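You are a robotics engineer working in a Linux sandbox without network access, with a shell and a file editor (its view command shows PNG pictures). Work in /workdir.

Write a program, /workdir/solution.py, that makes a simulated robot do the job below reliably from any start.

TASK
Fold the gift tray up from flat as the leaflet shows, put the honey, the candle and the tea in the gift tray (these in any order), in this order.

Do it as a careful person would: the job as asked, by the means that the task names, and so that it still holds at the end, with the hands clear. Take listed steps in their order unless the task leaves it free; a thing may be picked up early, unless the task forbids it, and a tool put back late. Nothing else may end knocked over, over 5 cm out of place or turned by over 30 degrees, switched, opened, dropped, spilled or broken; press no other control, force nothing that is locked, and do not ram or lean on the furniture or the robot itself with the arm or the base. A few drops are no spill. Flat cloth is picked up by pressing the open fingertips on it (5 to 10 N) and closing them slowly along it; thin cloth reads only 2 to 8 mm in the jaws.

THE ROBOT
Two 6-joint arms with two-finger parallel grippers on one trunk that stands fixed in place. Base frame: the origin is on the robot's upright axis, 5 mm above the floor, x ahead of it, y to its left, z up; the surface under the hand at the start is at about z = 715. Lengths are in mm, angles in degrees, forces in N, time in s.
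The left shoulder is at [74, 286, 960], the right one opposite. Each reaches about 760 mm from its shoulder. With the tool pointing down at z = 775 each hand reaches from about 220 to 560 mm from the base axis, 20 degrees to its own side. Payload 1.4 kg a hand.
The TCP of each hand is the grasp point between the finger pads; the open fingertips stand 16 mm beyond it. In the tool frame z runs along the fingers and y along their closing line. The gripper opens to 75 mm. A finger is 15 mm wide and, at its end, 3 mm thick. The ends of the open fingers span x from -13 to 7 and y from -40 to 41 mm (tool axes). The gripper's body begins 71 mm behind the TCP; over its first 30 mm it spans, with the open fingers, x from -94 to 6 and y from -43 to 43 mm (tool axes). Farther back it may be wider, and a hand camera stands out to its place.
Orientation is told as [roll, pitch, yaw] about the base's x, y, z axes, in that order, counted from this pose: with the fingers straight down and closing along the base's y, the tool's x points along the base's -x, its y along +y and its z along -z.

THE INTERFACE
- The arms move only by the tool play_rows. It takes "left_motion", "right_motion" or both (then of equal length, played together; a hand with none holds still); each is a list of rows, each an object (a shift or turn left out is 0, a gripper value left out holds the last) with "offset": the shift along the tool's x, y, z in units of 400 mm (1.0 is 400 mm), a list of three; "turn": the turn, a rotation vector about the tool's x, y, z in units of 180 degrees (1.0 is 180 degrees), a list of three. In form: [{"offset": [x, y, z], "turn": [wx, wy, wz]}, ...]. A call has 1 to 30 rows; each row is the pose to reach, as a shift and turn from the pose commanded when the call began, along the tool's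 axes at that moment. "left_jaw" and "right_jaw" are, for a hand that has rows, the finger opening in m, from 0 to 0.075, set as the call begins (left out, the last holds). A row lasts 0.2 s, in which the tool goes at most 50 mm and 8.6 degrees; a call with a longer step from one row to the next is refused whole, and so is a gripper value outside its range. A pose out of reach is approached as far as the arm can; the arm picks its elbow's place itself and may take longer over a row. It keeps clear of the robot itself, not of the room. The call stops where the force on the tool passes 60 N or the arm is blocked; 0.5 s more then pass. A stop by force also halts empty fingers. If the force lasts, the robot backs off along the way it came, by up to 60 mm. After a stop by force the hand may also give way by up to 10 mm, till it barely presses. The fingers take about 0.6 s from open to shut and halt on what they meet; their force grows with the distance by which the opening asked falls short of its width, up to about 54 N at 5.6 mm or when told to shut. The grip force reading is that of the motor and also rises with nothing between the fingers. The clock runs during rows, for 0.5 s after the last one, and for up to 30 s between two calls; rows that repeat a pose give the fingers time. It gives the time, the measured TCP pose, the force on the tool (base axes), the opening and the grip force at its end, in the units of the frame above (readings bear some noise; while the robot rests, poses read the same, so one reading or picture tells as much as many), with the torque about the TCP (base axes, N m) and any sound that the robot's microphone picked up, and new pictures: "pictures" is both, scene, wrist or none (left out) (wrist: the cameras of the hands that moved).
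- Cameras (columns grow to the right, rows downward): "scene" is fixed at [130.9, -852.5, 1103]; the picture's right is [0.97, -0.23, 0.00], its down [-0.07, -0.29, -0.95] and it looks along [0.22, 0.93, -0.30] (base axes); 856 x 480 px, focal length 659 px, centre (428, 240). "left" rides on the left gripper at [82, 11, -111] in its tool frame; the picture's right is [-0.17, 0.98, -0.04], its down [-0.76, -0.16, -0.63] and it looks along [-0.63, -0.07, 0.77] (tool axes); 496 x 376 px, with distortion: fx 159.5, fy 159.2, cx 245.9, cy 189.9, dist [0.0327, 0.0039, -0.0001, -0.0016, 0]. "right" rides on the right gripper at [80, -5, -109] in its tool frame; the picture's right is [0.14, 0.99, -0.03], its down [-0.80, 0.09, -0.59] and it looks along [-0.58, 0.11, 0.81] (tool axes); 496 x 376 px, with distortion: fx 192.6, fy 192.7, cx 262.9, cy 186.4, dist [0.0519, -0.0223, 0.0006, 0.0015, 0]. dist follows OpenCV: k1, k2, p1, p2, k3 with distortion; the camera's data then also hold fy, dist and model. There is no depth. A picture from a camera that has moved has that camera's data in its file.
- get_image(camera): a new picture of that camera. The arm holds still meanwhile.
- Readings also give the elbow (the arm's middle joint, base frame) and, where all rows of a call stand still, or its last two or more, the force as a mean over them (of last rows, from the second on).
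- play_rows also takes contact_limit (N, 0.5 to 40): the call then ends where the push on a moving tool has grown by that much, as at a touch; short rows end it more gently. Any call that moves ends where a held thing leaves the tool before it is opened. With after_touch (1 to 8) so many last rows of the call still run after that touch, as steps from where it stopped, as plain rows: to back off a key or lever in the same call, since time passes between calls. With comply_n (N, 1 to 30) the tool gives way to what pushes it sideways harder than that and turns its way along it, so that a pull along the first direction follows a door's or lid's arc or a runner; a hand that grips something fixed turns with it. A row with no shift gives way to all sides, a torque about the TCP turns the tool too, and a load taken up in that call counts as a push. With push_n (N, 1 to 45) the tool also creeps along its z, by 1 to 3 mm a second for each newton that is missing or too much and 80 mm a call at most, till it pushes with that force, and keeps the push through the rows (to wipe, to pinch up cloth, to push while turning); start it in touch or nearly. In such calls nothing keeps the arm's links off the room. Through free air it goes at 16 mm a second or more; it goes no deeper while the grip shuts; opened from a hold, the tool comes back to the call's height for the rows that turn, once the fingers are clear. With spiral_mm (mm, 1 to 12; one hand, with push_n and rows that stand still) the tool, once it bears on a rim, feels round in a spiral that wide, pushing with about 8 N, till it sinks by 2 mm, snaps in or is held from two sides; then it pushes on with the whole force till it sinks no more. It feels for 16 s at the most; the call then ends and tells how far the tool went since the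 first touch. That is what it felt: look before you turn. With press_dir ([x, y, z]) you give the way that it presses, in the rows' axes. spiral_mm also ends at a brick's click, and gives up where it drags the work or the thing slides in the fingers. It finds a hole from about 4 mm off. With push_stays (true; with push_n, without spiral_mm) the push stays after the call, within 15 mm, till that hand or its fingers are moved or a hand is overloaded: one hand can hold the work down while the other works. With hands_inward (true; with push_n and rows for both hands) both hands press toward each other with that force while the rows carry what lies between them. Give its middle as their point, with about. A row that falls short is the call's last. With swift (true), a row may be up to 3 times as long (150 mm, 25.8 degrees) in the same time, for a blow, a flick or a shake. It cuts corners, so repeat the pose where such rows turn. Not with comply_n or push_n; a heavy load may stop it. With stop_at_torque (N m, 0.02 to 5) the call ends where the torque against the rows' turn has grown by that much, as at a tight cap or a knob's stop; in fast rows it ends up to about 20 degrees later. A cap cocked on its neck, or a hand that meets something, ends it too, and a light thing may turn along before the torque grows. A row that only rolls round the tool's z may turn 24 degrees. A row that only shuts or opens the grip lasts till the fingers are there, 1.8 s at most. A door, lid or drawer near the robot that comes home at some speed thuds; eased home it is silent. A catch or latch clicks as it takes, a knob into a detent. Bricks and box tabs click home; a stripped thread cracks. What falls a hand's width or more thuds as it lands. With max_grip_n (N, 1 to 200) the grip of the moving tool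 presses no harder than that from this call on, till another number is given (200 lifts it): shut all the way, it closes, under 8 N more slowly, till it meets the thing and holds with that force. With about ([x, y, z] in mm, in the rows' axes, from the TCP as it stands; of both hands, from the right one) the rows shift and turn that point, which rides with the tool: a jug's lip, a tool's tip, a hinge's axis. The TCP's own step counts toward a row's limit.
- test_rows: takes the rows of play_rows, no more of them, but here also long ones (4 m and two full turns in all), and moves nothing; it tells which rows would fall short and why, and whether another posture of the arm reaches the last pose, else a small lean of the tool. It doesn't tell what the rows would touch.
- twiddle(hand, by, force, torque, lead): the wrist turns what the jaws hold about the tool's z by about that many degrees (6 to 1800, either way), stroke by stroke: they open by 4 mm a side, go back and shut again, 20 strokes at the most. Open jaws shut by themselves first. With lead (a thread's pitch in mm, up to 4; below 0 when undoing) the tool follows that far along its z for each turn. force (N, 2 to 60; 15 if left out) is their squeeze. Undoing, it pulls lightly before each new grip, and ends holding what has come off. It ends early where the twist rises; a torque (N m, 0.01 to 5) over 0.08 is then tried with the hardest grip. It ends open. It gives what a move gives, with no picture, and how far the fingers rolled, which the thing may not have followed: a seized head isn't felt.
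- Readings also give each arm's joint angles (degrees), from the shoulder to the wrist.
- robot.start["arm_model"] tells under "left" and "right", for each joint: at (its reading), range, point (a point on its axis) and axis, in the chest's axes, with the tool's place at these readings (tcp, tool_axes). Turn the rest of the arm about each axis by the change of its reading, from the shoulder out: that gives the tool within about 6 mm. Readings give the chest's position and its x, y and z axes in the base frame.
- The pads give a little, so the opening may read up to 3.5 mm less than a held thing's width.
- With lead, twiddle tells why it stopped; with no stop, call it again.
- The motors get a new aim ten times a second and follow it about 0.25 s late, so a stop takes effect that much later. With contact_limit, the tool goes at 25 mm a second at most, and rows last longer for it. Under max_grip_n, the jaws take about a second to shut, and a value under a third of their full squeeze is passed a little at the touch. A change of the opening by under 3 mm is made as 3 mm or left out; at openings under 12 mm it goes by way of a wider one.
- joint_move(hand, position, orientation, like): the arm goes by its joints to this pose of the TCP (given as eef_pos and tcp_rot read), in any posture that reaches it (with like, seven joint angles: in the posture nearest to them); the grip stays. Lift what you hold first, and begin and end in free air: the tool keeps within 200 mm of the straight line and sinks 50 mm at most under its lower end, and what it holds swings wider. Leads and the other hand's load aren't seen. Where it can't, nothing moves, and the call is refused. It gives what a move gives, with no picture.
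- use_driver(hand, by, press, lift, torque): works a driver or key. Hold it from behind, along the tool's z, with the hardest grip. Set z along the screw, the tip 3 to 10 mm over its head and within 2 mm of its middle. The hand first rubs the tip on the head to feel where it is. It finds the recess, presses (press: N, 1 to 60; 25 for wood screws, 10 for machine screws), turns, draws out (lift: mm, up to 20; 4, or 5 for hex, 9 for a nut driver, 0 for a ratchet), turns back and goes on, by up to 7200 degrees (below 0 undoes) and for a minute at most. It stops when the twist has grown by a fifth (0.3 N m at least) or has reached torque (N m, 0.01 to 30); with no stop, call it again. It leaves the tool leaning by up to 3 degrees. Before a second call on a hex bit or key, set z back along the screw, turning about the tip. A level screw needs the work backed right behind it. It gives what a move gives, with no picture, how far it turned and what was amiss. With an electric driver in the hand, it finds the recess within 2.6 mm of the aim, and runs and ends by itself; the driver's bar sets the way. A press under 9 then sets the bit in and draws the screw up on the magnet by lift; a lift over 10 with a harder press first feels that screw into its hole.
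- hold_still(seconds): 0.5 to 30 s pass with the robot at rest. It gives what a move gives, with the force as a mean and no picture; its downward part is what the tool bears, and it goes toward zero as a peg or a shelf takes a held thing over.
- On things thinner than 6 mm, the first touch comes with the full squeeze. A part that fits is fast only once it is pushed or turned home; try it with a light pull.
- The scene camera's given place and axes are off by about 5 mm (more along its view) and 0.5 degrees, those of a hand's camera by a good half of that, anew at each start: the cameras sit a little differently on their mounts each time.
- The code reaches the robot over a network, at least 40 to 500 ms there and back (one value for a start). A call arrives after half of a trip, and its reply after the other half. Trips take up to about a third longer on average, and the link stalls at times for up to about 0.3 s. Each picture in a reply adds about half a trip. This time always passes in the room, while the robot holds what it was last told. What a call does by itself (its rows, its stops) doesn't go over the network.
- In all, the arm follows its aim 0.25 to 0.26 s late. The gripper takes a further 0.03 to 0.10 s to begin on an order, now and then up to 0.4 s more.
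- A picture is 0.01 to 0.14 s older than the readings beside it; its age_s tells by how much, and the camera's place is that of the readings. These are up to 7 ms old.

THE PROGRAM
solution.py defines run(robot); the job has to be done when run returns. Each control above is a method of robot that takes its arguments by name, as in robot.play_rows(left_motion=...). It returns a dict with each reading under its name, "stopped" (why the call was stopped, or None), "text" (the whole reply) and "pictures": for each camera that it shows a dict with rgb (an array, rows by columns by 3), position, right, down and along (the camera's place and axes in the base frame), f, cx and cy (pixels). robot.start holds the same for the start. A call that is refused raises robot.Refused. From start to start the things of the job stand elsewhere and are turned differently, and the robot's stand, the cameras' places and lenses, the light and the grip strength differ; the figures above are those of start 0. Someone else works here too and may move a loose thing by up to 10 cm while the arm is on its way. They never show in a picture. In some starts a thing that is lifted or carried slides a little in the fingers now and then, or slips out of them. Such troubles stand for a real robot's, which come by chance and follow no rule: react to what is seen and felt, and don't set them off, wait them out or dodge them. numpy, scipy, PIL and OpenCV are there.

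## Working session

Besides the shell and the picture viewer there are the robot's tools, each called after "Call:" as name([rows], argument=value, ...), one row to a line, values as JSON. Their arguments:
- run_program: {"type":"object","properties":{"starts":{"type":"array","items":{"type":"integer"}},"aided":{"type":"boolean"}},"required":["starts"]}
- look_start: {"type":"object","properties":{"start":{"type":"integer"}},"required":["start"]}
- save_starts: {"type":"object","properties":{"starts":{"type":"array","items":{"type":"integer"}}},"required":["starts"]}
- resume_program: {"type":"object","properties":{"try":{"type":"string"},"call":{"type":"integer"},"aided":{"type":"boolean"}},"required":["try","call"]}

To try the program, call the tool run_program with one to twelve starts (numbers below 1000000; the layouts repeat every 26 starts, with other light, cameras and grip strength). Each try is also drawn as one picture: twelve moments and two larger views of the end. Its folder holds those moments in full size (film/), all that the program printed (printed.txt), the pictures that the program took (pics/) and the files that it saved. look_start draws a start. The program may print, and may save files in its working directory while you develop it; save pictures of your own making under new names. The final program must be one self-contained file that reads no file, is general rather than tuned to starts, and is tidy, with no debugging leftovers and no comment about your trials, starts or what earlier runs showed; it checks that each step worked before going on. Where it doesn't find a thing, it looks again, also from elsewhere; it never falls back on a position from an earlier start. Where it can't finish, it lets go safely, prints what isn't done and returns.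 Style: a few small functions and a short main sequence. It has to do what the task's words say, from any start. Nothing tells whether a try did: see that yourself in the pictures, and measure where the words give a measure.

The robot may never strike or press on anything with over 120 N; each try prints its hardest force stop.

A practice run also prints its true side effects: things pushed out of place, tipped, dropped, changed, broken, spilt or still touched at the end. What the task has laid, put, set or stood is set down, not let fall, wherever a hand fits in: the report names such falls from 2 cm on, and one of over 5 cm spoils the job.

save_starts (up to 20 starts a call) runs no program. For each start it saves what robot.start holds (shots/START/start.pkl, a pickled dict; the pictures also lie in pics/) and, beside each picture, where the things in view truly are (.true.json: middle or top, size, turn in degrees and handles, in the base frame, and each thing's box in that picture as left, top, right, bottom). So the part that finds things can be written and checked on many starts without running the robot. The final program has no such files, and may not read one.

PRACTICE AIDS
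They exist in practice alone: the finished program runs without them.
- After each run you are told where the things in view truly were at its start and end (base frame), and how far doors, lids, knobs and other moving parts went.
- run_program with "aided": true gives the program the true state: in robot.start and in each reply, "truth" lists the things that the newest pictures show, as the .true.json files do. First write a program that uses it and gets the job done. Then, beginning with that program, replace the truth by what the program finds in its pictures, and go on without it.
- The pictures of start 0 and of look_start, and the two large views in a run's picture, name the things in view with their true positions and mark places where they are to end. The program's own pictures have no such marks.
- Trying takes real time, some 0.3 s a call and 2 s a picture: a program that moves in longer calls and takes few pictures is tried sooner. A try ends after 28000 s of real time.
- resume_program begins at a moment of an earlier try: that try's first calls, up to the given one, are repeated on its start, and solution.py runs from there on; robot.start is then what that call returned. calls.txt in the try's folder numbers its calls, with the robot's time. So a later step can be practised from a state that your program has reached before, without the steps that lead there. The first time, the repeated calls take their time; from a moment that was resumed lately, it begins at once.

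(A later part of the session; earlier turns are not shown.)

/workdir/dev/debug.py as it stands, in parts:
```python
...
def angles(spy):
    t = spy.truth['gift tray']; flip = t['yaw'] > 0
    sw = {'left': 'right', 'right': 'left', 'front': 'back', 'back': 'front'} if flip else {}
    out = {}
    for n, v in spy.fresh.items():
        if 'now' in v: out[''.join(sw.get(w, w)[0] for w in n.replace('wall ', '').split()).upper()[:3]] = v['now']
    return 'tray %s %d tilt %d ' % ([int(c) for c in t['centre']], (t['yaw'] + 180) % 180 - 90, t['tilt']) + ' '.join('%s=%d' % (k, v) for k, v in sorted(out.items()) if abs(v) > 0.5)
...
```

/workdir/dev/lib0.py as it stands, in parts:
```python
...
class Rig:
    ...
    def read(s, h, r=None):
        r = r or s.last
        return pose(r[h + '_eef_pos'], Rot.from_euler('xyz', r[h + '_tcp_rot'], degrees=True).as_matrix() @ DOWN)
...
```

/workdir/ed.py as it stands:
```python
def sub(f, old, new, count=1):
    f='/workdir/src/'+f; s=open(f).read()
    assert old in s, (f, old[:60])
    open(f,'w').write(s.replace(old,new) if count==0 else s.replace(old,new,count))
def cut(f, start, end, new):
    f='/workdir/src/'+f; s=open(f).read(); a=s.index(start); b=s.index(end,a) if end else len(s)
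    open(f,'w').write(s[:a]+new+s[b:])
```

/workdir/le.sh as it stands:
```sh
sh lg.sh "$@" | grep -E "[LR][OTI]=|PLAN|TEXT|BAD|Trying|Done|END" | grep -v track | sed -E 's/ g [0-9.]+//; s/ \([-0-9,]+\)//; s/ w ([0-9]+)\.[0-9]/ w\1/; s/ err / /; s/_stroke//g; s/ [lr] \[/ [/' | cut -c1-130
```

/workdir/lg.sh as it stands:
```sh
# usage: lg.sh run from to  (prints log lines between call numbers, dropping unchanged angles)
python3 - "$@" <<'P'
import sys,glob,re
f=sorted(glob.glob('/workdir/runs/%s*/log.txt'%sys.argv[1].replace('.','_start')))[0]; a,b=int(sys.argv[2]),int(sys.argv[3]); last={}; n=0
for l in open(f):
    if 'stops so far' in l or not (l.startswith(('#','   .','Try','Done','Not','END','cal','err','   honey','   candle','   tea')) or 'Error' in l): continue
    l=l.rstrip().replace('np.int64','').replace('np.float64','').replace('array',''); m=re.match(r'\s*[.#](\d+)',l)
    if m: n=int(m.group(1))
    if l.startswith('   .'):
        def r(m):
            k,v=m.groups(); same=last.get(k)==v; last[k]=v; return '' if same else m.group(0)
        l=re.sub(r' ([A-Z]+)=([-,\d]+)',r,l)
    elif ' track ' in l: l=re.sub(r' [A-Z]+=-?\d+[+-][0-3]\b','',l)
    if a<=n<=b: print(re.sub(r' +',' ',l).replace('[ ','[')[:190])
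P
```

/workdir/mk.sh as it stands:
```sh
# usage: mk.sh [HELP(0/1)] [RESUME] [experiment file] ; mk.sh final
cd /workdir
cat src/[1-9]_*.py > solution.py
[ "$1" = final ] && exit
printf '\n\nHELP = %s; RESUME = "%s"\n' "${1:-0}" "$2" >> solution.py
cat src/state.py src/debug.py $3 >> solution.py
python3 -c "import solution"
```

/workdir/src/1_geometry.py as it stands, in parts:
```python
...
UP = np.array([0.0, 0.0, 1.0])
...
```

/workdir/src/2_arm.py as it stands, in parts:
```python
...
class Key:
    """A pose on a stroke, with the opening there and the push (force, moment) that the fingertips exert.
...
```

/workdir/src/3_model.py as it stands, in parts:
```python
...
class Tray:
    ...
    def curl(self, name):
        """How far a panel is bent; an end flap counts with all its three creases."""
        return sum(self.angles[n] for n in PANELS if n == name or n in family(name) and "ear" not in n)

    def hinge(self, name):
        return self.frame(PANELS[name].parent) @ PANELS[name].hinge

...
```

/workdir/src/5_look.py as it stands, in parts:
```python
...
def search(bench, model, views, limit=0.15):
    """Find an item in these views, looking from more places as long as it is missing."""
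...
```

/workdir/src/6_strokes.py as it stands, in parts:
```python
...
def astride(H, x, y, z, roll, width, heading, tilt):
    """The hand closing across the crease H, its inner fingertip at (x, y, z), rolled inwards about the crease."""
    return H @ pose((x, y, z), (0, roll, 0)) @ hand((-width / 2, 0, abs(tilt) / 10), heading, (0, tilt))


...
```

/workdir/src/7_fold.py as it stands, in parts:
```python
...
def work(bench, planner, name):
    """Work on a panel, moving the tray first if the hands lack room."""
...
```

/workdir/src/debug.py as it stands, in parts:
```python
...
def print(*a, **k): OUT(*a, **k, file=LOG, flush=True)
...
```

```bash
cd /workdir && sh le.sh 104 601 900
```

```text
#601 t1178 PLAN 1.0 l hold [] + 0.9 r end ['right outer', -90, 0, 28]
 .602 [-1 -204 86] [-1 0 -1] F [4 2 -1] w0 FW=90 BW=89 LFE=89 LBE=89 LO=89 LT=82 LI=96 RFE=87 RBE=86 RO=52 RT=33 RI=78
 .612 [-2 -136 33] [-2 -2 -2] F [1 0 -1] w55 RFE=88 RBE=88 RO=74
 .613 [1 -116 57] [1 1 0] F [1 0 -3] w55 RFE=87 RBE=86 RO=52
 .614 [-1 -95 56] [-1 -3 -1] F [-2 -3 2] w48 RFE=89 RBE=88 RO=79
 .615 [-3 -94 46] [-3 -5 -4] F [-2 -3 1] w30 RBE=89 RO=88
 .616 [-2 -96 43] [-2 -5 0] F [-1 -3 9] w21 RFE=90 RBE=90 RO=90 RT=39 RI=92
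 .617 [-1 -97 43] [-1 -4 0] F [-1 -1 19] w22 RFE=89 RBE=89 RO=87 RT=65
 .618 [-4 -97 38] [-4 -4 -5] F [0 0 27] w24 RO=88 RT=88 RI=72
 .619 [-4 -96 41] [-4 -3 -2] F [-1 0 37] w24 RT=89 RI=70
 .620 [-4 -96 40] [-4 -3 -3] F [-2 1 37] w24 RT=90 RI=68
 .621 [0 -97 37] [1 -3 -6] F [-1 -2 2] w23 RT=87 RI=66
 .622 [-1 -95 32] [-1 0 0] F [-3 -2 1] w24 RO=85 RT=56 RI=86
 .623 [1 -93 18] [1 2 3] F [-4 -3 2] w24 RO=88 RT=62 RI=96
 .624 [2 -101 15] [2 -1 1] F [4 2 0] w8 RO=90 RT=69 RI=110
 .625 [1 -100 17] [1 2 2] F [-5 -7 7] w10 RFE=90 RBE=90 RT=70 RI=109
 .626 [1 -101 18] [1 3 2] F [-4 -7 12] w14 RT=71 RI=108
 .627 [1 -103 18] [1 2 1] F [-3 -9 13] w16 RT=73 RI=107
 .629 [-1 -99 16] [-1 3 0] F [3 4 -1] w28 RFE=89 RBE=89 RO=88 RT=65 RI=99
 .630 [-1 -100 14] [-1 -1 0] F [1 3 0] w8 RO=90 RT=68 RI=111
 .631 [-1 -100 16] [-1 2 1] F [-3 -8 8] w10 RFE=90 RBE=90 RT=69 RI=110
 .632 [-1 -100 17] [-1 4 1] F [-5 -8 12] w14 RT=70 RI=109
 .634 [-2 -101 15] [-2 1 -1] F [3 3 -1] w28 RFE=89 RBE=89 RO=88 RT=67 RI=99
 .635 [-3 -99 15] [-3 0 -1] F [2 3 -1] w75 RBE=88 RO=78 RT=48 RI=76
 .636 [-1 -98 92] [-1 1 0] F [-1 0 -2] w75 RFE=87 RBE=86 RO=52 RT=46 RI=73
END calls 638 time 1236.7 cpu 2
```

```bash
cd /workdir && cat > dev/exp_wring.py <<'P'
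def end_stroke(outer, heading, tilt, lean, tray):
    def key(x, z, roll, width=0, force=0, down=0, grip=None, **how):
        push = H[:3, :3] @ (-x, 0, -z) * force / np.hypot(x, z) - down * UP
        if grip: how = dict(jaw=0, grip=grip, rest=2)
        return Key(astride(H, x, 0, z, roll, width, heading, tilt), width, push, exact=z == 4, **how)
    H = tray.hinge(outer)
    K = [(-100, 85, -12), (-100, 45, -12), (-100, 4, -12), (-72, 6, -lean), (-50, 6, -lean), (-42, 20, -45), (-31, 34, -50), (-13, 55, -50, 55), (4, 76, -50, 55), (26, 74, -50, 48)]
    return [key(*k) for k in K + SEQ + [(15, 13, 6, 28), (41, 14, 0, 75), (41, 90, 0, 75)]]
def experiment(b):
    outer = 'right outer' if b.tray.curl('right outer') > 10 and b.tray.angles['right outer'] < 72 else 'left outer'
    try: work(b, plan_end, outer)
    except Setback as e: print('Trying', e)
STAMP = [(24, 60, -50, 30), (20, 51, -50, 23, 0, 5), (17, 50, -50, 22, 0, 27), (17, 50, -50, 22, 0, 27), (17, 50, -50, 22, 0, 5)]
P
cat dev/exp_wring.py > dev/e.py; cat >> dev/e.py <<'P'
SEQ = [(28, 50, -35, 30), (22, 30, 0, 26), (9, 30, 10, 14, 0, 0, 28), (9, 28, 10, 14, 0, 15, 28), (9, 26, 10, 14, 0, 25, 28), (9, 24, 10, 14, 0, 35, 28), (9, 22, 16, 18, 0, 35, 28), (9, 22, 10, 14, 0, 0, 28),
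       (15, 30, 6, 28), (9, 30, 10, 14, 0, 0, 14), (9, 28, 10, 14, 0, 10, 14), (9, 26, 10, 14, 0, 20, 14), (9, 22, 16, 18, 0, 20, 14), (9, 22, 10, 14, 0, 0, 14),
       (15, 30, 6, 28), (9, 30, 6, 12, 0, 0, 200), (9, 28, 6, 12, 0, 20, 200), (9, 26, 10, 14, 0, 35, 200), (9, 22, 16, 18, 0, 35, 200), (9, 22, 22, 22, 0, 35, 200), (9, 22, 10, 14, 0, 0, 200)]
P
sh mk.sh 0 102_start41/s601 dev/e.py
```

```text
(no output)
```

Call:
resume_program(try="102_start41", call=601, aided=true)

```text
start 41: the program ran to its end; ended at 1242 s after 41 calls; force stops 0; side effects: gift is still touched; picture: runs/105_start41/film.png
truly, at the start (base frame, mm): gift tray middle [394.0, 14.0, 712.0], turned 54.0 degrees; honey middle [486.0, 307.0, 742.0], turned 12.0 degrees; gift tray inside top [391.0, 17.0, 714.0], turned 54.0 degrees; candle middle [384.0, -331.0, 744.0], turned 59.0 degrees; tea middle [428.0, -244.0, 746.0], turned 23.0 degrees; gift tray back wall middle [319.0, 69.0, 712.0], turned to 0.0 degrees (shut 90.0, open 0.0); gift tray right back ear middle [396.0, 173.0, 712.0], turned to 0.0 degrees (shut 90.0, open 0.0); gift tray right outer wall middle [471.0, 119.0, 712.0], turned to 0.0 degrees (shut 90.0, open 0.0); gift tray left back ear middle [243.0, -36.0, 712.0], turned to 0.0 degrees (shut 90.0, open 0.0); gift tray right wall top middle [488.0, 143.0, 712.0], turned to 0.0 degrees (shut 90.0, open 0.0); gift tray left outer wall middle [317.0, -91.0, 712.0], turned to 0.0 degrees (shut 90.0, open 0.0); gift tray left inner wall middle [282.0, -138.0, 712.0], turned to 0.0 degrees (shut 90.0, open 0.0); gift tray right inner wall middle [506.0, 167.0, 712.0], turned to 0.0 degrees (shut 90.0, open 0.0); gift tray left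 wall top middle [299.0, -115.0, 712.0], turned to 0.0 degrees (shut 90.0, open 0.0); gift tray front wall middle [469.0, -41.0, 712.0], turned to 0.0 degrees (shut 90.0, open 0.0); gift tray left front ear middle [391.0, -144.0, 712.0], turned to 0.0 degrees (shut 90.0, open 0.0)
truly, at the end (base frame, mm): gift tray middle [354.0, 73.0, 712.0], turned 87.0 degrees; honey middle [486.0, 307.0, 742.0], turned 12.0 degrees; gift tray inside top [350.0, 73.0, 714.0], turned 87.0 degrees; candle middle [384.0, -331.0, 744.0], turned 59.0 degrees; tea middle [428.0, -244.0, 746.0], turned 23.0 degrees; gift tray right inner wall middle [358.0, 169.0, 740.0], turned to 96.9 degrees (shut 90.0, open 0.0); gift tray right outer wall middle [358.0, 176.0, 739.0], turned to 89.5 degrees (shut 90.0, open 0.0); gift tray right wall top middle [358.0, 173.0, 766.0], turned to 82.2 degrees (shut 90.0, open 0.0); gift tray back wall middle [287.0, 76.0, 739.0], turned to 90.6 degrees (shut 90.0, open 0.0); gift tray left inner wall middle [348.0, -38.0, 768.0], turned to 78.9 degrees (shut 90.0, open 0.0); gift tray front wall middle [420.0, 70.0, 739.0], turned to 89.5 degrees (shut 90.0, open 0.0); gift tray left wall top middle [347.0, -63.0, 758.0], turned to 33.7 degrees (shut 90.0, open 0.0); gift tray left front ear middle [386.0, -30.0, 738.0], turned to 86.9 degrees (shut 90.0, open 0.0); gift tray left back ear middle [312.0, -26.0, 737.0], turned to 87.8 degrees (shut 90.0, open 0.0); gift tray left outer wall middle [348.0, -47.0, 733.0], turned to 52.1 degrees (shut 90.0, open 0.0); leaflet middle [703.0, -13.0, 831.0], turned -106.0 degrees
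truly, parts that move: gift tray back wall turns from 90 (shut) to 0 (open) degrees: 0 at the start, 0 to 90.7 on the way, 90.6 at the end; gift tray right back ear turns from 90 (shut) to 0 (open) degrees: 0 at the start, 0 to 0 on the way, 0 at the end; gift tray right outer wall turns from 90 (shut) to 0 (open) degrees: 0 at the start, 0 to 89.5 on the way, 89.5 at the end; gift tray left back ear turns from 90 (shut) to 0 (open) degrees: 0 at the start, 0 to 90.1 on the way, 87.8 at the end; gift tray right wall top turns from 90 (shut) to 0 (open) degrees: 0 at the start, 0 to 82.2 on the way, 82.2 at the end; gift tray left outer wall turns from 90 (shut) to 0 (open) degrees: 0 at the start, 0 to 90.7 on the way, 52.1 at the end; gift tray left inner wall turns from 90 (shut) to 0 (open) degrees: 0 at the start, 0 to 126.2 on the way, 78.9 at the end; gift tray right inner wall turns from 90 (shut) to 0 (open) degrees: 0 at the start, 0 to 96.9 on the way, 96.9 at the end
END calls 642 time 1242.0 cpu 2
```

```bash
cd /workdir && sh lg.sh 105 613 900 | sed -E 's/ \([-0-9,]+\)//; s/ err / /'
```

```text
 .613 r [-2 -137 33] [-2 -3 -3] F [3 0 -2] w 0.0 g 39.1
 .614 r [-4 -137 32] [-4 -3 -3] F [1 1 -1] w 55.2 g 0.0 RFE=88 RBE=88 RO=73
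 .615 r [1 -117 57] [1 0 1] F [-1 -1 -2] w 55.2 g 0.1 RFE=87 RBE=86 RO=52
 .616 r [-1 -96 57] [-1 -3 0] F [-2 -3 2] w 48.4 g 0.2 RFE=89 RBE=88 RO=78
 .617 r [0 -91 43] [0 -4 1] F [-3 -4 3] w 30.4 g 0.0 RBE=89 RO=89
 .618 r [0 -94 35] [0 0 3] F [-4 -3 1] w 24.4 g 0.9 RO=87 RT=42 RI=102
 .619 r [0 -101 34] [0 0 1] F [-3 -5 1] w 11.2 g 24.4 RFE=90 RBE=90 RO=90 RT=51 RI=124
 .620 r [2 -99 38] [2 2 7] F [-1 -3 21] w 10.8 g 24.6 RT=57 RI=122
 .621 r [1 -100 36] [1 1 7] F [1 -2 32] w 10.8 g 24.7 RT=59 RI=120
 .622 r [1 -100 36] [1 1 9] F [-1 -3 42] w 11.2 g 26.5 RI=119
 .623 r [1 -100 35] [1 3 9] F [-3 -6 41] w 12.8 g 30.1 RT=60
 .624 r [2 -102 29] [2 -1 4] F [1 0 -1] w 11.2 g 26.5 RT=59
 .625 r [1 -97 35] [1 5 2] F [2 4 -1] w 28.4 g 0.1 RFE=89 RBE=89 RO=85 RT=42 RI=100
 .626 r [0 -100 37] [0 1 4] F [-4 -2 2] w 15.2 g 2.5 RO=89 RT=45 RI=120
 .627 r [1 -99 39] [1 2 8] F [0 -2 16] w 12.0 g 11.9 RFE=90 RBE=90 RO=90 RT=48 RI=124
 .628 r [2 -99 32] [2 3 4] F [0 -2 24] w 12.8 g 16.4 RT=55 RI=122
 .629 r [1 -100 27] [1 3 1] F [-2 -5 23] w 15.2 g 14.3 RT=59 RI=120
 .630 r [0 -103 21] [0 -2 -4] F [2 2 -3] w 12.8 g 10.5 RI=119
 .631 r [1 -97 36] [1 5 3] F [3 4 0] w 28.0 g 0.3 RFE=89 RBE=89 RO=86 RT=42 RI=101
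 .632 r [-1 -100 36] [-1 0 4] F [-3 -6 2] w 9.6 g 57.5 RFE=90 RBE=90 RO=90 RT=50 RI=126
 .633 r [1 -98 41] [1 2 11] F [-2 -4 30] w 9.2 g 57.9 RT=54 RI=124
 .634 r [-1 -100 40] [-1 1 12] F [-1 -6 43] w 10.0 g 58.4 RT=57 RI=121
 .635 r [0 -99 40] [0 4 14] F [-2 -10 43] w 11.2 g 58.3 RT=59 RI=120
 .636 r [-1 -102 39] [-1 3 12] F [-3 -9 42] w 13.6 g 58.6 RT=60 RI=119
 .637 r [0 -101 35] [0 0 11] F [4 1 2] w 10.0 g 58.1 RT=56 RI=122
 .638 r [0 -98 20] [0 4 4] F [3 5 -1] w 28.0 g 0.1 RFE=89 RBE=89 RO=88 RT=45 RI=113
 .639 r [0 -102 15] [0 -2 0] F [4 2 -1] w 74.8 g 0.1 RFE=87 RBE=86 RO=52 RT=33 RI=79
 .640 r [1 -101 92] [1 -1 1] F [0 1 -2] w 74.8 g 0.1
 .641 r [-2 -84 129] [-2 -1 -1] F [-4 -4 0] w 0.0 g 44.1 RI=78
#642 track d[-0.1 0.6 0.1] 3.0 tilt0 LT=82+8 LI=96-7 RFE=87-6 RBE=86-7 RO=52-4 RT=33+26 RI=78-18
END calls 642 time 1242.0 cpu 2
```

```bash
cd /workdir && cat g16.py; python3 - <<'P'
import glob,re
for f in sorted(glob.glob('runs/0[7-9]*/log.txt')+glob.glob('runs/102*/log.txt')):
    L=open(f).read().split('\n'); cur=None; out=[]
    for l in L:
        if 'PLAN' in l:
            if cur and cur['RO0']>45: out.append(cur)
            cur=None
            m=re.search(r"end_stroke \['(\w+) outer",l)
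            if m: cur=dict(s=m.group(1)[0].upper(),seq=[],RO0=None,n=l.split()[0])
        elif cur and l.startswith('   .'):
            a={k:int(v) for k,v in re.findall(r' (%s[OTI])=(-?\d+)'%cur['s'],l)}; s=cur['s']
            if cur['RO0'] is None: cur['RO0']=a.get(s+'O',0); cur['a0']=tuple(a.get(s+k,0) for k in 'OTI')
            if a.get(s+'T',0)+a.get(s+'I',0)>165: cur['seq'].append('%d/%d'%(a.get(s+'T',0),a.get(s+'I',0)))
        elif cur and 'click' in l: cur['seq'].append('CLICK')
    for c in out: print(f[5:-8],c['n'],c['a0'],' '.join(c['seq'][:13]))
P
```

```text
import glob,re,sys
for f in sorted(glob.glob('runs/*/log.txt')):
    if int(f[5:8])<int(sys.argv[1]): continue
    L=open(f).read().split('\n')
    def ang(l,s): 
        m=[re.search(r' %s%s=(-?\d+)'%(s,k),l) for k in 'OTI']; return [int(x.group(1)) if x else 0 for x in m]
    out=[]
    for i,l in enumerate(L):
        m=re.search(r"end_stroke \['(\w)",l)
        if 'PLAN' in l and m:
            s=m.group(1).upper(); seq=[]; res='-'
            for k in L[i+1:]:
                if 'PLAN' in k or 'STEP' in k: break
                if k.startswith('   .'): seq.append(ang(k,s))
                if 'click' in k: res='ok'
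                if k.startswith('Trying'): res+='!'+k.split(': ',1)[1][:22]
            if seq and (res!='ok' or sum(seq[0])>=68 or seq[0][0]>=20): out.append('%s%s %s>%s %s'%(s,l.split()[0],seq[0],seq[-1],res))
    if out: print(f[5:-8].replace('_start','.'),' | '.join(out))
075_start10 #630 (89, 91, 87) 91/87 91/87 91/87 91/87 91/87 91/87 91/87 91/87 91/87 91/87 91/87 91/87 91/87
075_start10 #684 (89, 92, 86) 92/86 92/86 92/86 92/86 92/86 92/86 92/86 92/86 92/86 92/86 92/86 92/86 92/86
075_start10 #743 (90, 62, 117) 62/117 62/117 62/117 62/117 61/118 60/118
075_start10 #753 (90, 60, 118) 60/118 60/118 60/119 60/119 60/119 60/119
075_start10 #763 (90, 59, 119) 59/119 59/119 59/119 59/119 59/119 59/119
075_start10 #773 (90, 59, 119) 59/119 59/119 59/119 59/119 59/119 59/119
075_start10 #783 (90, 59, 120) 59/120 59/120 59/120 59/120 59/120 59/120
091_start17 #617 (50, 39, 66) 60/119 59/119 59/120 63/116 70/109 CLICK 79/100 78/101 76/103 77/103 78/102 76/102 76/102
096_start50 #624 (46, 45, 0) 72/108 69/110 76/103 CLICK 86/94 93/87 93/86 93/87 93/86 93/86 93/86 93/86 93/86
099_start32 #499 (51, 56, 58) 58/121 64/115 65/114 62/117
099_start32 #557 (52, 32, 84) 56/122 58/121 64/115 79/101 CLICK 79/101 77/102 74/104 72/107 75/105 81/99 80/99 78/100
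102_start37 #589 (50, 36, 70) 
102_start37 #638 (51, 16, 76) 36/130 45/128 57/122 59/120 60/119 61/118 61/118
102_start37 #678 (51, 29, 81) 39/128 41/128 47/127 46/127 57/122 59/120 60/119 62/117 61/117
102_start37 #735 (51, 30, 82) 37/130 43/128 47/127 57/121 59/120 60/119 60/118 60/119
102_start37 #785 (51, 30, 82) 38/129 42/128 48/126 57/121 59/120 60/119 61/118 60/119
102_start37 #825 (51, 30, 82) 39/129 42/128 47/127 57/121 59/120 60/119 61/118 60/118 49/121
102_start37 #888 (51, 31, 82) 
102_start37 #944 (51, 11, 85) 
102_start37 #1001 (51, 10, 85) 37/129 37/129 42/128 37/130 53/125 58/120 60/119 61/118
102_start37 #1059 (51, 28, 85) 37/129 42/128
102_start37 #1126 (51, 28, 85) 39/129 44/127 56/122 58/120 59/119 60/118 60/119 47/122
102_start41 #550 (51, 32, 78) 46/127 56/122 57/121 59/120 59/119 60/119 60/118 51/125 58/120 59/120 60/119 60/119 60/119
102_start41 #601 (52, 33, 78) 49/125 57/121 58/121 59/120 60/119 60/118 60/118 52/124 58/120 59/119 60/119 61/118 60/118
102_start41 #657 (51, 34, 78) 50/125 57/121 57/121 59/120 59/119 60/118 60/118 53/124 59/120 59/119 60/119 61/118 61/118
102_start41 #708 (52, 33, 78) 51/125 57/121 57/121 59/120 60/119 60/118 60/118 54/124 59/120 59/119 60/119 61/118 61/118
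102_start41 #747 (52, 34, 78) 53/124 57/121 58/121 59/120 60/119 61/118 61/118 54/124 58/120 59/119 60/119 61/118 61/118
102_start41 #785 (52, 34, 79) 50/125 57/122 57/121 59/120 59/119 60/119 60/119 53/124 59/120 59/119 60/119 60/119 60/119
102_start41 #824 (52, 34, 79) 50/125 57/122 57/121 59/120 59/119 60/119 60/119 52/124 58/120 59/119 60/119 60/119 60/119
102_start41 #874 (52, 34, 79) 50/125 57/121 57/121 59/120 59/119 60/119 60/118 53/124 58/121 59/119 60/119 60/118 60/119
102_start41 #925 (52, 33, 78) 49/126 57/122 57/121 58/120 60/119 60/118 60/118 52/124 58/120 59/119 60/119 60/118 60/119
102_start41 #964 (52, 34, 79) 47/126 56/122 57/121 58/120 59/119 60/119 60/119 54/124 58/121 59/120 59/119 60/119 60/119
102_start41 #1004 (52, 33, 79) 49/125 57/122 57/121 58/120 59/119 60/118 60/118 53/124 58/120 59/120 59/119 60/119 60/119
```

```bash
cd /workdir && cat dev/exp_wring.py > dev/e.py; cat >> dev/e.py <<'P'
SEQ = STAMP + [(20, 36, -25, 26), (20, 24, 0, 24), (9, 24, -4, 12, 0, 0, 14), (9, 24, -4, 12, 0, 8, 14), (9, 24, -4, 12, 0, 16, 14), (9, 24, -4, 12, 0, 16, 28), (9, 24, -4, 12, 0, 32, 28),
       (9, 22, 4, 12, 0, 32, 28), (9, 22, 12, 14, 0, 32, 28), (9, 20, 20, 18, 0, 32, 28), (9, 20, 28, 22, 0, 32, 28), (9, 22, 10, 14, 0, 0, 28),
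       (9, 22, 6, 12, 0, 0, 200), (9, 22, 16, 18, 0, 20, 200), (9, 22, 28, 22, 0, 30, 200), (9, 22, 10, 14, 0, 0, 200)]
P
sh mk.sh 0 102_start41/s601 dev/e.py
```

```text
(no output)
```

Call:
resume_program(try="102_start41", call=601, aided=true)

```text
start 41: the program ran to its end; ended at 1331 s after 69 calls; force stops 0; side effects: none; picture: runs/106_start41/film.png
truly, at the start (base frame, mm): gift tray middle [394.0, 14.0, 712.0], turned 54.0 degrees; honey middle [486.0, 307.0, 742.0], turned 12.0 degrees; gift tray inside top [391.0, 17.0, 714.0], turned 54.0 degrees; candle middle [384.0, -331.0, 744.0], turned 59.0 degrees; tea middle [428.0, -244.0, 746.0], turned 23.0 degrees; gift tray back wall middle [319.0, 69.0, 712.0], turned to 0.0 degrees (shut 90.0, open 0.0); gift tray right back ear middle [396.0, 173.0, 712.0], turned to 0.0 degrees (shut 90.0, open 0.0); gift tray right outer wall middle [471.0, 119.0, 712.0], turned to 0.0 degrees (shut 90.0, open 0.0); gift tray left back ear middle [243.0, -36.0, 712.0], turned to 0.0 degrees (shut 90.0, open 0.0); gift tray right wall top middle [488.0, 143.0, 712.0], turned to 0.0 degrees (shut 90.0, open 0.0); gift tray left outer wall middle [317.0, -91.0, 712.0], turned to 0.0 degrees (shut 90.0, open 0.0); gift tray left inner wall middle [282.0, -138.0, 712.0], turned to 0.0 degrees (shut 90.0, open 0.0); gift tray right inner wall middle [506.0, 167.0, 712.0], turned to 0.0 degrees (shut 90.0, open 0.0); gift tray left wall top middle [299.0, -115.0, 712.0], turned to 0.0 degrees (shut 90.0, open 0.0); gift tray front wall middle [469.0, -41.0, 712.0], turned to 0.0 degrees (shut 90.0, open 0.0); gift tray left front ear middle [391.0, -144.0, 712.0], turned to 0.0 degrees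 (shut 90.0, open 0.0)
truly, at the end (base frame, mm): gift tray middle [321.0, -2.0, 712.0], turned 76.0 degrees; honey middle [486.0, 307.0, 742.0], turned 12.0 degrees; gift tray inside top [317.0, -2.0, 714.0], turned 76.0 degrees; candle middle [384.0, -331.0, 744.0], turned 59.0 degrees; tea middle [428.0, -244.0, 746.0], turned 23.0 degrees; gift tray right inner wall middle [344.0, 91.0, 740.0], turned to 97.0 degrees (shut 90.0, open 0.0); gift tray right outer wall middle [345.0, 98.0, 739.0], turned to 89.5 degrees (shut 90.0, open 0.0); gift tray right wall top middle [345.0, 95.0, 766.0], turned to 82.2 degrees (shut 90.0, open 0.0); gift tray back wall middle [257.0, 13.0, 739.0], turned to 90.3 degrees (shut 90.0, open 0.0); gift tray left inner wall middle [295.0, -111.0, 768.0], turned to 78.8 degrees (shut 90.0, open 0.0); gift tray front wall middle [386.0, -18.0, 739.0], turned to 89.1 degrees (shut 90.0, open 0.0); gift tray left wall top middle [289.0, -135.0, 758.0], turned to 32.5 degrees (shut 90.0, open 0.0); gift tray left back ear middle [261.0, -92.0, 738.0], turned to 87.6 degrees (shut 90.0, open 0.0); gift tray left front ear middle [333.0, -110.0, 738.0], turned to 86.6 degrees (shut 90.0, open 0.0); gift tray left outer wall middle [293.0, -119.0, 733.0], turned to 52.1 degrees (shut 90.0, open 0.0); leaflet middle [703.0, -13.0, 831.0], turned -106.0 degrees
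truly, parts that move: gift tray back wall turns from 90 (shut) to 0 (open) degrees: 0 at the start, 0 to 90.4 on the way, 90.3 at the end; gift tray right back ear turns from 90 (shut) to 0 (open) degrees: 0 at the start, 0 to 89.6 on the way, 89.6 at the end; gift tray right outer wall turns from 90 (shut) to 0 (open) degrees: 0 at the start, 0 to 89.5 on the way, 89.5 at the end; gift tray left back ear turns from 90 (shut) to 0 (open) degrees: 0 at the start, 0 to 90.4 on the way, 87.6 at the end; gift tray right wall top turns from 90 (shut) to 0 (open) degrees: 0 at the start, 0 to 82.2 on the way, 82.2 at the end; gift tray left outer wall turns from 90 (shut) to 0 (open) degrees: 0 at the start, 0 to 90.6 on the way, 52.1 at the end; gift tray left inner wall turns from 90 (shut) to 0 (open) degrees: 0 at the start, 0 to 128.3 on the way, 78.8 at the end; gift tray right inner wall turns from 90 (shut) to 0 (open) degrees: 0 at the start, 0 to 97 on the way, 97 at the end
END calls 670 time 1330.7 cpu 142
```

```bash
cd /workdir && sh lg.sh 106 613 900 | sed -E 's/ \([-0-9,]+\)//; s/ err / /'
```

```text
 .613 l [-95 -65 26] [-3 1 -3] F [0 1 2] w 30.0 g 0.0
 .614 l [-94 -66 69] [-2 0 0] F [0 0 -2] w 30.0 g 0.1
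 .615 l [-94 -66 69] [-2 0 0] F [0 0 -3] w 0.0 g 43.2
 .616 l [0 31 131] [0 1 1] F [0 -1 -1] w 0.0 g 43.0
#617 track d[5.2 -0.4 5.2] 2.2 tilt0 BW=89+5 LT=82+8 LI=96-7 RFE=87-6 RBE=86-7 RO=51-4 RT=33+57 RI=78-42
#617 t1243 PLAN 1.0 l hold_stroke [] + 0.1 r end_stroke ['right outer', -90, -10, 42]
 .618 l [-3 57 95] [-3 2 -2] F [3 -1 -1] w 0.0 g 43.8 z-5 tilt0
#619 track d[1.2 -2.1 3.8] 1.7 tilt0 LT=82+8 LI=96-7 RFE=87-6 RBE=86-7 RO=51-4 RT=33+57 RI=78-42
 .620 l [-1 56 95] [-1 1 -2] F [3 -1 -1] w 0.0 g 43.5
 .621 l [-3 56 13] [-3 1 -1] F [0 1 2] w 0.0 g 44.1
 .622 l [-1 56 13] [-1 1 -1] F [-1 2 2] w 0.0 g 43.7
 .623 l [-1 54 13] [-1 -1 -1] F [-3 1 1] w 0.0 g 44.0
 .624 l [1 55 15] [2 0 1] F [-1 0 -1] w 0.0 g 43.4
 .625 l [-4 58 2] [-4 3 -3] F [0 0 1] w 0.0 g 43.8
 .626 l [-4 59 0] [-4 4 -4] F [1 -1 4] w 0.0 g 43.9
 .627 l [-5 63 -2] [-5 8 -7] F [0 -2 32] w 0.0 g 43.4
 .628 l [-7 61 -2] [-7 6 -7] F [0 2 31] w 0.0 g 43.2
 .629 r [-1 -204 87] [-1 -1 -1] F [1 -1 2] w 0.0 g 38.8
#630 track d[-1.5 -4.2 3.9] 2.3 tilt0 LT=82+8 LI=96-7 RFE=87-4 RBE=86-5 RT=33+57 RI=78-43
 .631 r [-2 -205 87] [-2 -2 -1] F [1 1 1] w 0.0 g 39.1
 .632 r [-3 -205 46] [-2 -2 -1] F [1 1 1] w 0.0 g 38.4
 .633 r [-4 -206 6] [-4 -2 0] F [0 1 2] w 0.0 g 38.8
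 .634 r [3 -201 6] [3 2 0] F [-2 -1 2] w 0.0 g 39.3
 .635 r [0 -204 6] [0 0 -1] F [1 1 -1] w 0.0 g 39.0
 .636 r [-3 -178 6] [-3 -2 -2] F [0 0 1] w 0.0 g 38.5
 .637 r [2 -153 7] [2 1 -2] F [-1 0 2] w 0.0 g 39.0
 .638 r [-1 -147 19] [-1 -1 -3] F [1 0 -2] w 0.0 g 38.8
 .639 r [-3 -137 33] [-3 -2 -3] F [2 -1 -2] w 0.0 g 38.8
 .640 r [-4 -136 34] [-4 -1 -2] F [1 0 -2] w 54.8 g 0.0 RO=52
 .641 r [-2 -119 56] [-2 -1 -1] F [0 -1 -2] w 54.8 g 0.1
 .642 r [-1 -91 66] [-1 2 8] F [-2 -3 5] w 47.6 g 0.1 RFE=89 RBE=89 RO=84
 .643 r [0 -91 59] [0 -1 9] F [-1 -7 9] w 29.6 g 0.1 RFE=90 RBE=90 RO=90
 .644 r [1 -93 57] [1 -2 12] F [0 -7 15] w 22.0 g 0.0
 .645 r [1 -96 38] [1 -2 -5] F [1 2 25] w 23.6 g 18.9 RFE=89 RBE=89 RO=84 RT=43 RI=93
 .646 r [1 -96 38] [1 -2 -5] F [0 1 25] w 23.6 g 17.9 RT=44
#647 TEXT stopped in row 4 (right hand): the held thing left the tool; the commanded pose is now the measured one
 .648 r [3 -97 38] [3 -3 -6] F [2 -1 2] w 22.4 g 2.4 LI=97 RO=83 RT=26 RI=106
 .648 r [3 -97 38] [3 -3 -6] F [2 -1 2] w 22.4 g 2.4
 .649 r [1 -94 34] [1 2 1] F [-1 -1 2] w 26.4 g 0.2 RO=82 RT=29 RI=103
#650 TEXT stopped in row 4 (right hand): the held thing left the tool; the commanded pose is now the measured one
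 .651 r [0 -92 29] [0 3 2] F [-2 -2 3] w 23.6 g 0.9 RO=87 RT=36 RI=111
 .651 r [0 -92 29] [0 3 2] F [-2 -2 3] w 23.6 g 0.9
 .652 r [1 -96 25] [1 4 -1] F [1 1 0] w 12.0 g 12.1 RFE=90 RBE=90 RO=90 RT=40 RI=128
 .653 r [2 -96 26] [2 5 0] F [0 0 11] w 11.6 g 8.9 RT=43 RI=126
 .654 r [3 -95 27] [3 5 1] F [0 0 22] w 10.4 g 19.7 RT=48 RI=125
 .655 r [3 -95 27] [3 5 0] F [-1 0 20] w 9.6 g 31.6 RT=51 RI=124
 .656 r [1 -96 26] [1 4 0] F [-1 0 36] w 9.6 g 31.7 RT=52 RI=123
 .657 r [2 -94 23] [2 6 -2] F [-1 -6 35] w 8.8 g 25.9 RT=58 RI=120
 .658 r [2 -95 24] [2 6 -2] F [0 -8 35] w 12.0 g 31.2 RT=59 RI=119
 .659 r [3 -96 24] [3 7 -2] F [0 -8 35] w 16.0 g 29.4 RT=60
 .660 r [3 -97 22] [3 6 -6] F [-12 -23 38] w 19.6 g 32.0 RT=59 RI=120
 .661 r [1 -98 26] [1 3 1] F [1 0 1] w 10.4 g 27.1 z0 tilt2 RT=58
 .662 r [1 -97 27] [1 4 2] F [1 0 1] w 8.4 g 58.6 z0 tilt2 RFE=89 RBE=89 RT=57 RI=121
 .663 r [12 -71 24] [12 32 -3] F [1 -6 24] w 10.0 g 57.9 RFE=90 RBE=90 RT=58 RI=120
 .664 r [12 -72 23] [12 32 -7] F [-2 -11 34] w 16.0 g 57.5 LI=96 RT=60 RI=119
 .665 r [6 -83 28] [6 18 3] F [2 2 2] w 8.4 g 57.3 z1 tilt3 LI=97 RBE=89 RT=57 RI=122
 .666 r [-2 -98 17] [-2 5 0] F [2 3 -1] w 28.4 g 0.7 RFE=89 RO=88 RT=44 RI=114
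 .667 r [-3 -100 15] [-3 -1 -2] F [2 2 -1] w 75.2 g 0.1 RFE=87 RBE=86 RO=52 RT=32 RI=79
 .668 r [-1 -99 92] [-1 1 0] F [1 1 -2] w 75.2 g 0.1 RI=78
 .669 r [-2 -85 130] [-2 -3 0] F [3 2 -1] w 0.0 g 44.9
#670 track d[2.9 -2.2 2.7] 2.7 tilt0 BW=89+5 LT=82+8 LI=97-7 RFE=87-4 RBE=86-5 RO=52+4 RT=32-15 RI=78+35
END calls 670 time 1330.7 cpu 142
```

```bash
cd /workdir && cat src/5_look.py && sed -n '/^def fit_item/,/^def [a-z_]*(/p' src/4_vision.py && sed -n '/^def hand/,/^def /p' src/1_geometry.py; cat c9.py | head -40
```

```text
# ---------------------------------------------------------------- looking

# Where the left hand looks at the blank from (x, y, height, heading, lean); the right one mirrors it.
STATIONS = [(0, 150, 190, 0, 0, 0), (-20, 230, 150, 50, 0, 10), (40, 110, 115, 0, -15, 25),
            (-30, 140, 115, -45, 0, -15), (-20, 110, 115, -90, 25, 0), (30, 50, 115, -90, -30, 10),
            (20, 60, 110, -10, 0, 0)]
ERROR_SPREAD = np.r_[[3] * 6, 3, 3, 3, 1, 1, 1, 2.5, 2.5, 6, 0.4, 0.4, 0.4]
ROUGH = (40, 40, 25, 5, 5, 15)


def sight_blank(bench, view, reach, swivel):
    """The flat blank as this view alone places it, or None."""
    evidence = bench.tray_evidence(view)
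    tray = fit_tray(evidence, seek_tray(evidence, bench.tray, reach, swivel), ROUGH, {}, (8, 4, 2))
    tray = best_tray(evidence, [Tray(tray.T, facing=facing) for facing in (1, -1)], 2)
    tray = fit_tray(evidence, tray, ROUGH, {}, (1,))
    fits = tray_misfit(evidence, tray) < 0.06 and view.shows(tray.rim()).mean() > 0.2
    return tray if fits else None


def calibrate(bench, sights):
    """Solve for both arms' errors and the blank's pose from (arm, joints, view, blank as seen)."""
    def errors(x, arm):
        return x[:18] if arm is bench.arms[0] else x[18:36]

    def placed(x):
        return pose(x[36:39], (0, 0, x[39]))

    def miss(x):
        misses = [view.pixels(apply(inv(arm.eye(q, errors(x, arm))) @ placed(x), P)) - uv
                  for arm, q, view, P, uv in marks]
        return np.r_[x[:36] * 2 / np.tile(ERROR_SPREAD, 2), np.vstack(misses).ravel()]

    marks, rim = [], Tray(np.eye(4)).rim()[::9]
    for arm, q, view, seen in sights:
        P = rim[view.shows(apply(view.T @ seen, rim)) > 0.5]
        marks.append((arm, q, view, P, view.pixels(apply(seen, P))))
    guess = np.r_[bench.arms[0].error, bench.arms[1].error, bench.tray.T[:3, 3], bearing(bench.tray.T[:3, 0])]
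    result = least_squares(miss, guess, max_nfev=12)
    for arm in bench.arms:
        arm.error = errors(result.x, arm)
    bench.tray = bench.tray.moved(placed(result.x))
    for _, _, view, seen in sights:
        view.T = bench.tray.T @ inv(seen)
    return np.sqrt(np.mean(result.fun ** 2))


def find_blank(bench):
    """Find the blank and the leaflet roughly, from the first pictures or else from higher up."""
    for camera, spot in [("left", None), ("scene", None), ("right", None), ("left", 100), ("right", -100)]:
        if spot:
            arm = bench.arms[camera == "right"]
            bench.park(bench.other(arm))
            bench.hover(arm, (340, spot, 720), 220)
        view = bench.view(camera)
        tray = sight_blank(bench, view, 210, 60)
        if tray:
            bench.tray = tray.moved(level(tray.T))
            view.T = bench.tray.T @ inv(tray.T) @ view.T
            view.sort_colours(bench.tops())
            bench.things["leaflet"] = find_leaflet([view, bench.view("scene")], bench.tray)
            return
    raise Setback("the flat tray is not in sight")


def survey(bench):
    """Look at the blank from all stations: this gives the arms' errors and where everything stands."""
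    bench.things.clear()
    find_blank(bench)
    sights, facings = [], []
    for arm in bench.arms:
        bench.park(bench.other(arm))
        for x, y, height, heading, *lean in STATIONS:
            spot = bench.tray.T[:3, 3] + (x, y * arm.side, 0)
            bench.hover(arm, spot, height, heading * arm.side, np.multiply(lean, (1, arm.side)))
            view = bench.view(arm.name)
            tray = sight_blank(bench, view, 30, 0)
            if tray:
                sights.append((arm, arm.q, view, inv(view.T) @ tray.T))
                facings.append(tray.facing)
                calibrate(bench, sights)
        if sum(sight[0] is arm for sight in sights) < 4 or calibrate(bench, sights) > 3:
            raise Setback("the views of the flat tray do not agree")
    bench.tray.facing = 1 if sum(facings) > 0 else -1
    views = [sight[2] for sight in sights] + [bench.view("scene")]
    bench.things["leaflet"] = find_leaflet(views, bench.tray)
    find_items(bench, views)
    ahead = level(bench.things["leaflet"].T)[:3, 0]
    on_table = np.vstack([bench.tray.rim()] + [thing.corners() for thing in bench.things.values()])
    bench.brink = np.r_[ahead, -(on_table @ ahead).min()]


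def find_items(bench, views):
    """Find each item roughly, then again with its neighbours known. The candle is the plainer and slimmer jar."""
    def waxiness(jar):
        return plainness(views, jar) * jar.half[2] / jar.radius

    for limit, (name, model) in product((0.3, 0.12), (("tea", CARTON), ("candle", JAR), ("honey", JAR))):
        bench.things.pop(name, None)
        bench.things[name] = search(bench, model, views, limit)
    jars = bench.things["honey"], bench.things["candle"]
    bench.things["honey"], bench.things["candle"] = sorted(jars, key=waxiness)


def search(bench, model, views, limit=0.15):
    """Find an item in these views, looking from more places as long as it is missing."""
    for (x, y, heading), side in product(((330, 480, 10), (480, 280, 0), (330, 330, 40), (400, 20, 40)), (1, -1)):
        item = find_item(views, model, list(bench.things.values()), bench.tray, limit)
        if item:
            return item
        arm = bench.arms[side < 0]
        bench.park(bench.other(arm))
        bench.hover(arm, np.array([x, y * side, bench.tray.T[2, 3]]), 170, heading * side)
        views.append(bench.view(arm.name))
    raise Setback("an item is not in sight")


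def track(bench, arm, worked=None, load=None):
    """Refit the tray to what the hand's camera sees now; worked names a panel that has been moved."""
    evidence = bench.tray_evidence(bench.view(arm.name, load=load))
    for reach in (0, 30, 120):
        tray = seek_tray(evidence, bench.tray, reach, reach // 4)
        for _ in range(2 if worked else 0):
            tray = fit_tray(evidence, seek_creases(evidence, tray, worked), (15, 15, 1, 0.3, 0.3, 6), {}, (4,))
        creases = {name: 8 if worked and name in family(worked) else 3
                   for name, angle in tray.angles.items() if angle % 90 or name == worked and name in WALLS}
        tray = fit_tray(evidence, tray, (15, 15, 1.5, 0.5, 0.5, 6), creases, (4, 2, 1))
        if tray_misfit(evidence, tray) < 0.08 + 0.08 * bool(bench.astray and not load):
            bench.tray = tray.moved(level(tray.T)).bent({n: max(0, tray.angles[n]) for n in PANELS if "ear" not in n})
            return
    raise Setback("the tray does not look as expected")


def inspect(bench, arm, worked=None):
    """Look at the tray from above, over the panel that has been worked on, and from higher up if need be."""
    tray = bench.tray
    spot = apply(inv(tray.T), tray.hinge(worked)[:3, 3]) * (0.5, 0.8, 0) if worked else (0, 30 * arm.side, 0)
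    for height, turn in ((130, 0), (180, 30), (180, -30)):
        bench.hover(arm, apply(tray.T, spot), height, bearing(tray.T[:3, 0]) + turn)
        with suppress(Setback):
            return track(bench, arm, worked)
        bench.park(bench.other(arm))
    raise Setback("the tray does not look as expected")


def fit_item(evidences, item, loose):
    """Fit an item's place and turn, and if loose the size of a standing one; gives the item and its misfit."""
    def changed(x):
        grown = np.r_[x, 0, 0, 0][3:6] / 2
        T = footing @ pose((x[0], x[1], grown[2]), (0, 0, 3 * x[2])) @ inv(footing) @ item.T
        return Solid(T, item.half + UP * grown, item.radius + grown[0]) if item.radius else Solid(T, item.half + grown)

    def miss(x, scale):
        return np.concatenate([item_miss(e, changed(x), scale) for e in evidences]) / len(evidences) ** 0.5

    footing = item.footing()
    item = changed(refine(miss, (30, 30, 10, 2, 0.7, 3)[:6 if loose else 3], (4, 2, 1)))
    return item, np.median([misfit(e.view, [(item.corners(), 1)], item_miss(e, item, 2)) for e in evidences])


def plainness(views, item):
def hand(tip, heading, lean=(0, 0)):
    """Fingers down at tip, their sloping side towards heading, the wrist leaning by (x, y) degrees."""
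    T = pose(tip, (-lean[1], lean[0], 0)) @ pose(turn=(0, 0, heading))
    T[:3, :3] = T[:3, :3] @ FINGERS_DOWN
    return T


exec(open('env2.py').read())
out=pickle.load(open('starts.pkl','rb'))
Bench.recover=lambda s:None
def item(t,n):
    h=np.array(t['size'])/2; T=pose(t['centre'],(0,0,t['yaw']))
    return Solid(T,h) if n=='tea' else Solid(T,(0,0,h[2]),h[0])
def P(T): return '(%d,%d,%d)'%(T[0,3],T[1,3],bearing(T[:3,0]))
def perform(b,plan,name=None):
    if plan[0][2].func is prop_stroke: return print('p%.1f'%ease(plan),end=' ') if ease(plan)<0.6 else None
    if plan[0][2].func is seat_stroke: return print('s%.1f'%ease(plan),end=' ') if ease(plan)<0.6 else None
    if name is None:
        s=plan[0][2]; goal=s.args[1 if s.func is grip_stroke else 0][-1]; print(s.func.__name__[0]+'>'+P(goal),'%.1f'%ease(plan) if ease(plan)<.9 else '',end=' '); b.tray=b.tray.moved(goal); return
    e=ease(plan); s=plan[-1][2]; f=s.func; a=b.tray.angles
    if e<0.4: print(''.join(w[0] for w in name.split())+f.__name__[0]+':%.1f'%e,end=' ')
    if f is wall_stroke: a[name]={0:24,24:40,40:72}[a[name]]
    if f is ear_stroke: a[name]=83; a[PANELS[name].parent]-=2
    if f is crease_stroke: a[name]=89; a.update(dict.fromkeys(family(name)[1:],-25))
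    if f is nudge_stroke: a[family(name)[1]]=30
    if f is end_stroke: a.update(dict.fromkeys(family(name),90)); b.arms[0].clicks+=2
_choose=Bench.choose; WHY={}
def choose(b,options,tray,skip=(),rival=None):
    r=_choose(b,options,tray,skip,rival); WHY[id(r[2])]=(r,tray,skip,rival); return r
Bench.choose=choose
def why(b,plan):
    c,arm,s=min(plan,key=lambda p:p[0]); _,tray,skip,rival=WHY[id(s)]; o=b.other(arm); rival=o.balls(rest_pose(o),0) if rival is None else rival; r=[]; keys=s(tray)
    for k in keys:
        b.why=[9,-5]; r.append((b.clearance(arm,[k],tray,skip,rival),int(np.argmin(b.why))))
    i=min(range(len(r)),key=lambda i:r[i][0]); k=keys[i]; B=arm.balls(k.T,k.width); what=(['-','joint','trunk','table','rival']+list(b.things)+['panel'])[r[i][1]]
    if what=='rival': G=cdist(B[:,:3],rival[:,:3])-B[:,3:]-rival[:,3]; u,v=np.unravel_index(G.argmin(),G.shape); ball='%d-%d'%(u,v%51)
    elif what=='joint': q=arm.posture(k.T); ball=np.argmin(np.minimum(q-arm.limits[:,0],arm.limits[:,1]-q))
    else: S=[b.things[what]] if what in b.things else [TRUNK] if what=='trunk' else tray.solids(skip); ball=np.argmin([min([99]+[s.gap(x[None]) for s in S]) for x in B])
    return '%s %.1f k%d %s %s'%(s.func.__name__[:4],c,i,what,ball)
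_room=plan_room
def plan_room(b,planner,now):
    print('[%s %s]'%(short(planner.args[1]),why(b,planner(b.tray))),end=' '); pickle.dump((freeze(b),planner.args[1]),open('/tmp/c9_%d_%s.pkl'%(i,short(planner.args[1])),'wb')); return _room(b,planner,now)
for i in eval(sys.argv[1]):
    t0=time.time(); b=Bench(Fake(shot(i))); b.robot.Refused=Setback; T=truth(i); b.tray=Tray(traypose(T)); b.things={n:item(T[n],n) for n in GRIPS}; b.things['leaflet']=out[i][2]
    ahead = level(b.things["leaflet"].T)[:3, 0]; on_table = np.vstack([b.tray.rim()] + [thing.corners() for thing in b.things.values()]); b.brink = np.r_[ahead, -(on_table @ ahead).min()]
    print(i,P(b.tray.T),end=' '); fold_tray(b)
    pickle.dump(freeze(b),open("/tmp/folded_%d.pkl"%i,"wb")); todo=list(GRIPS)
```

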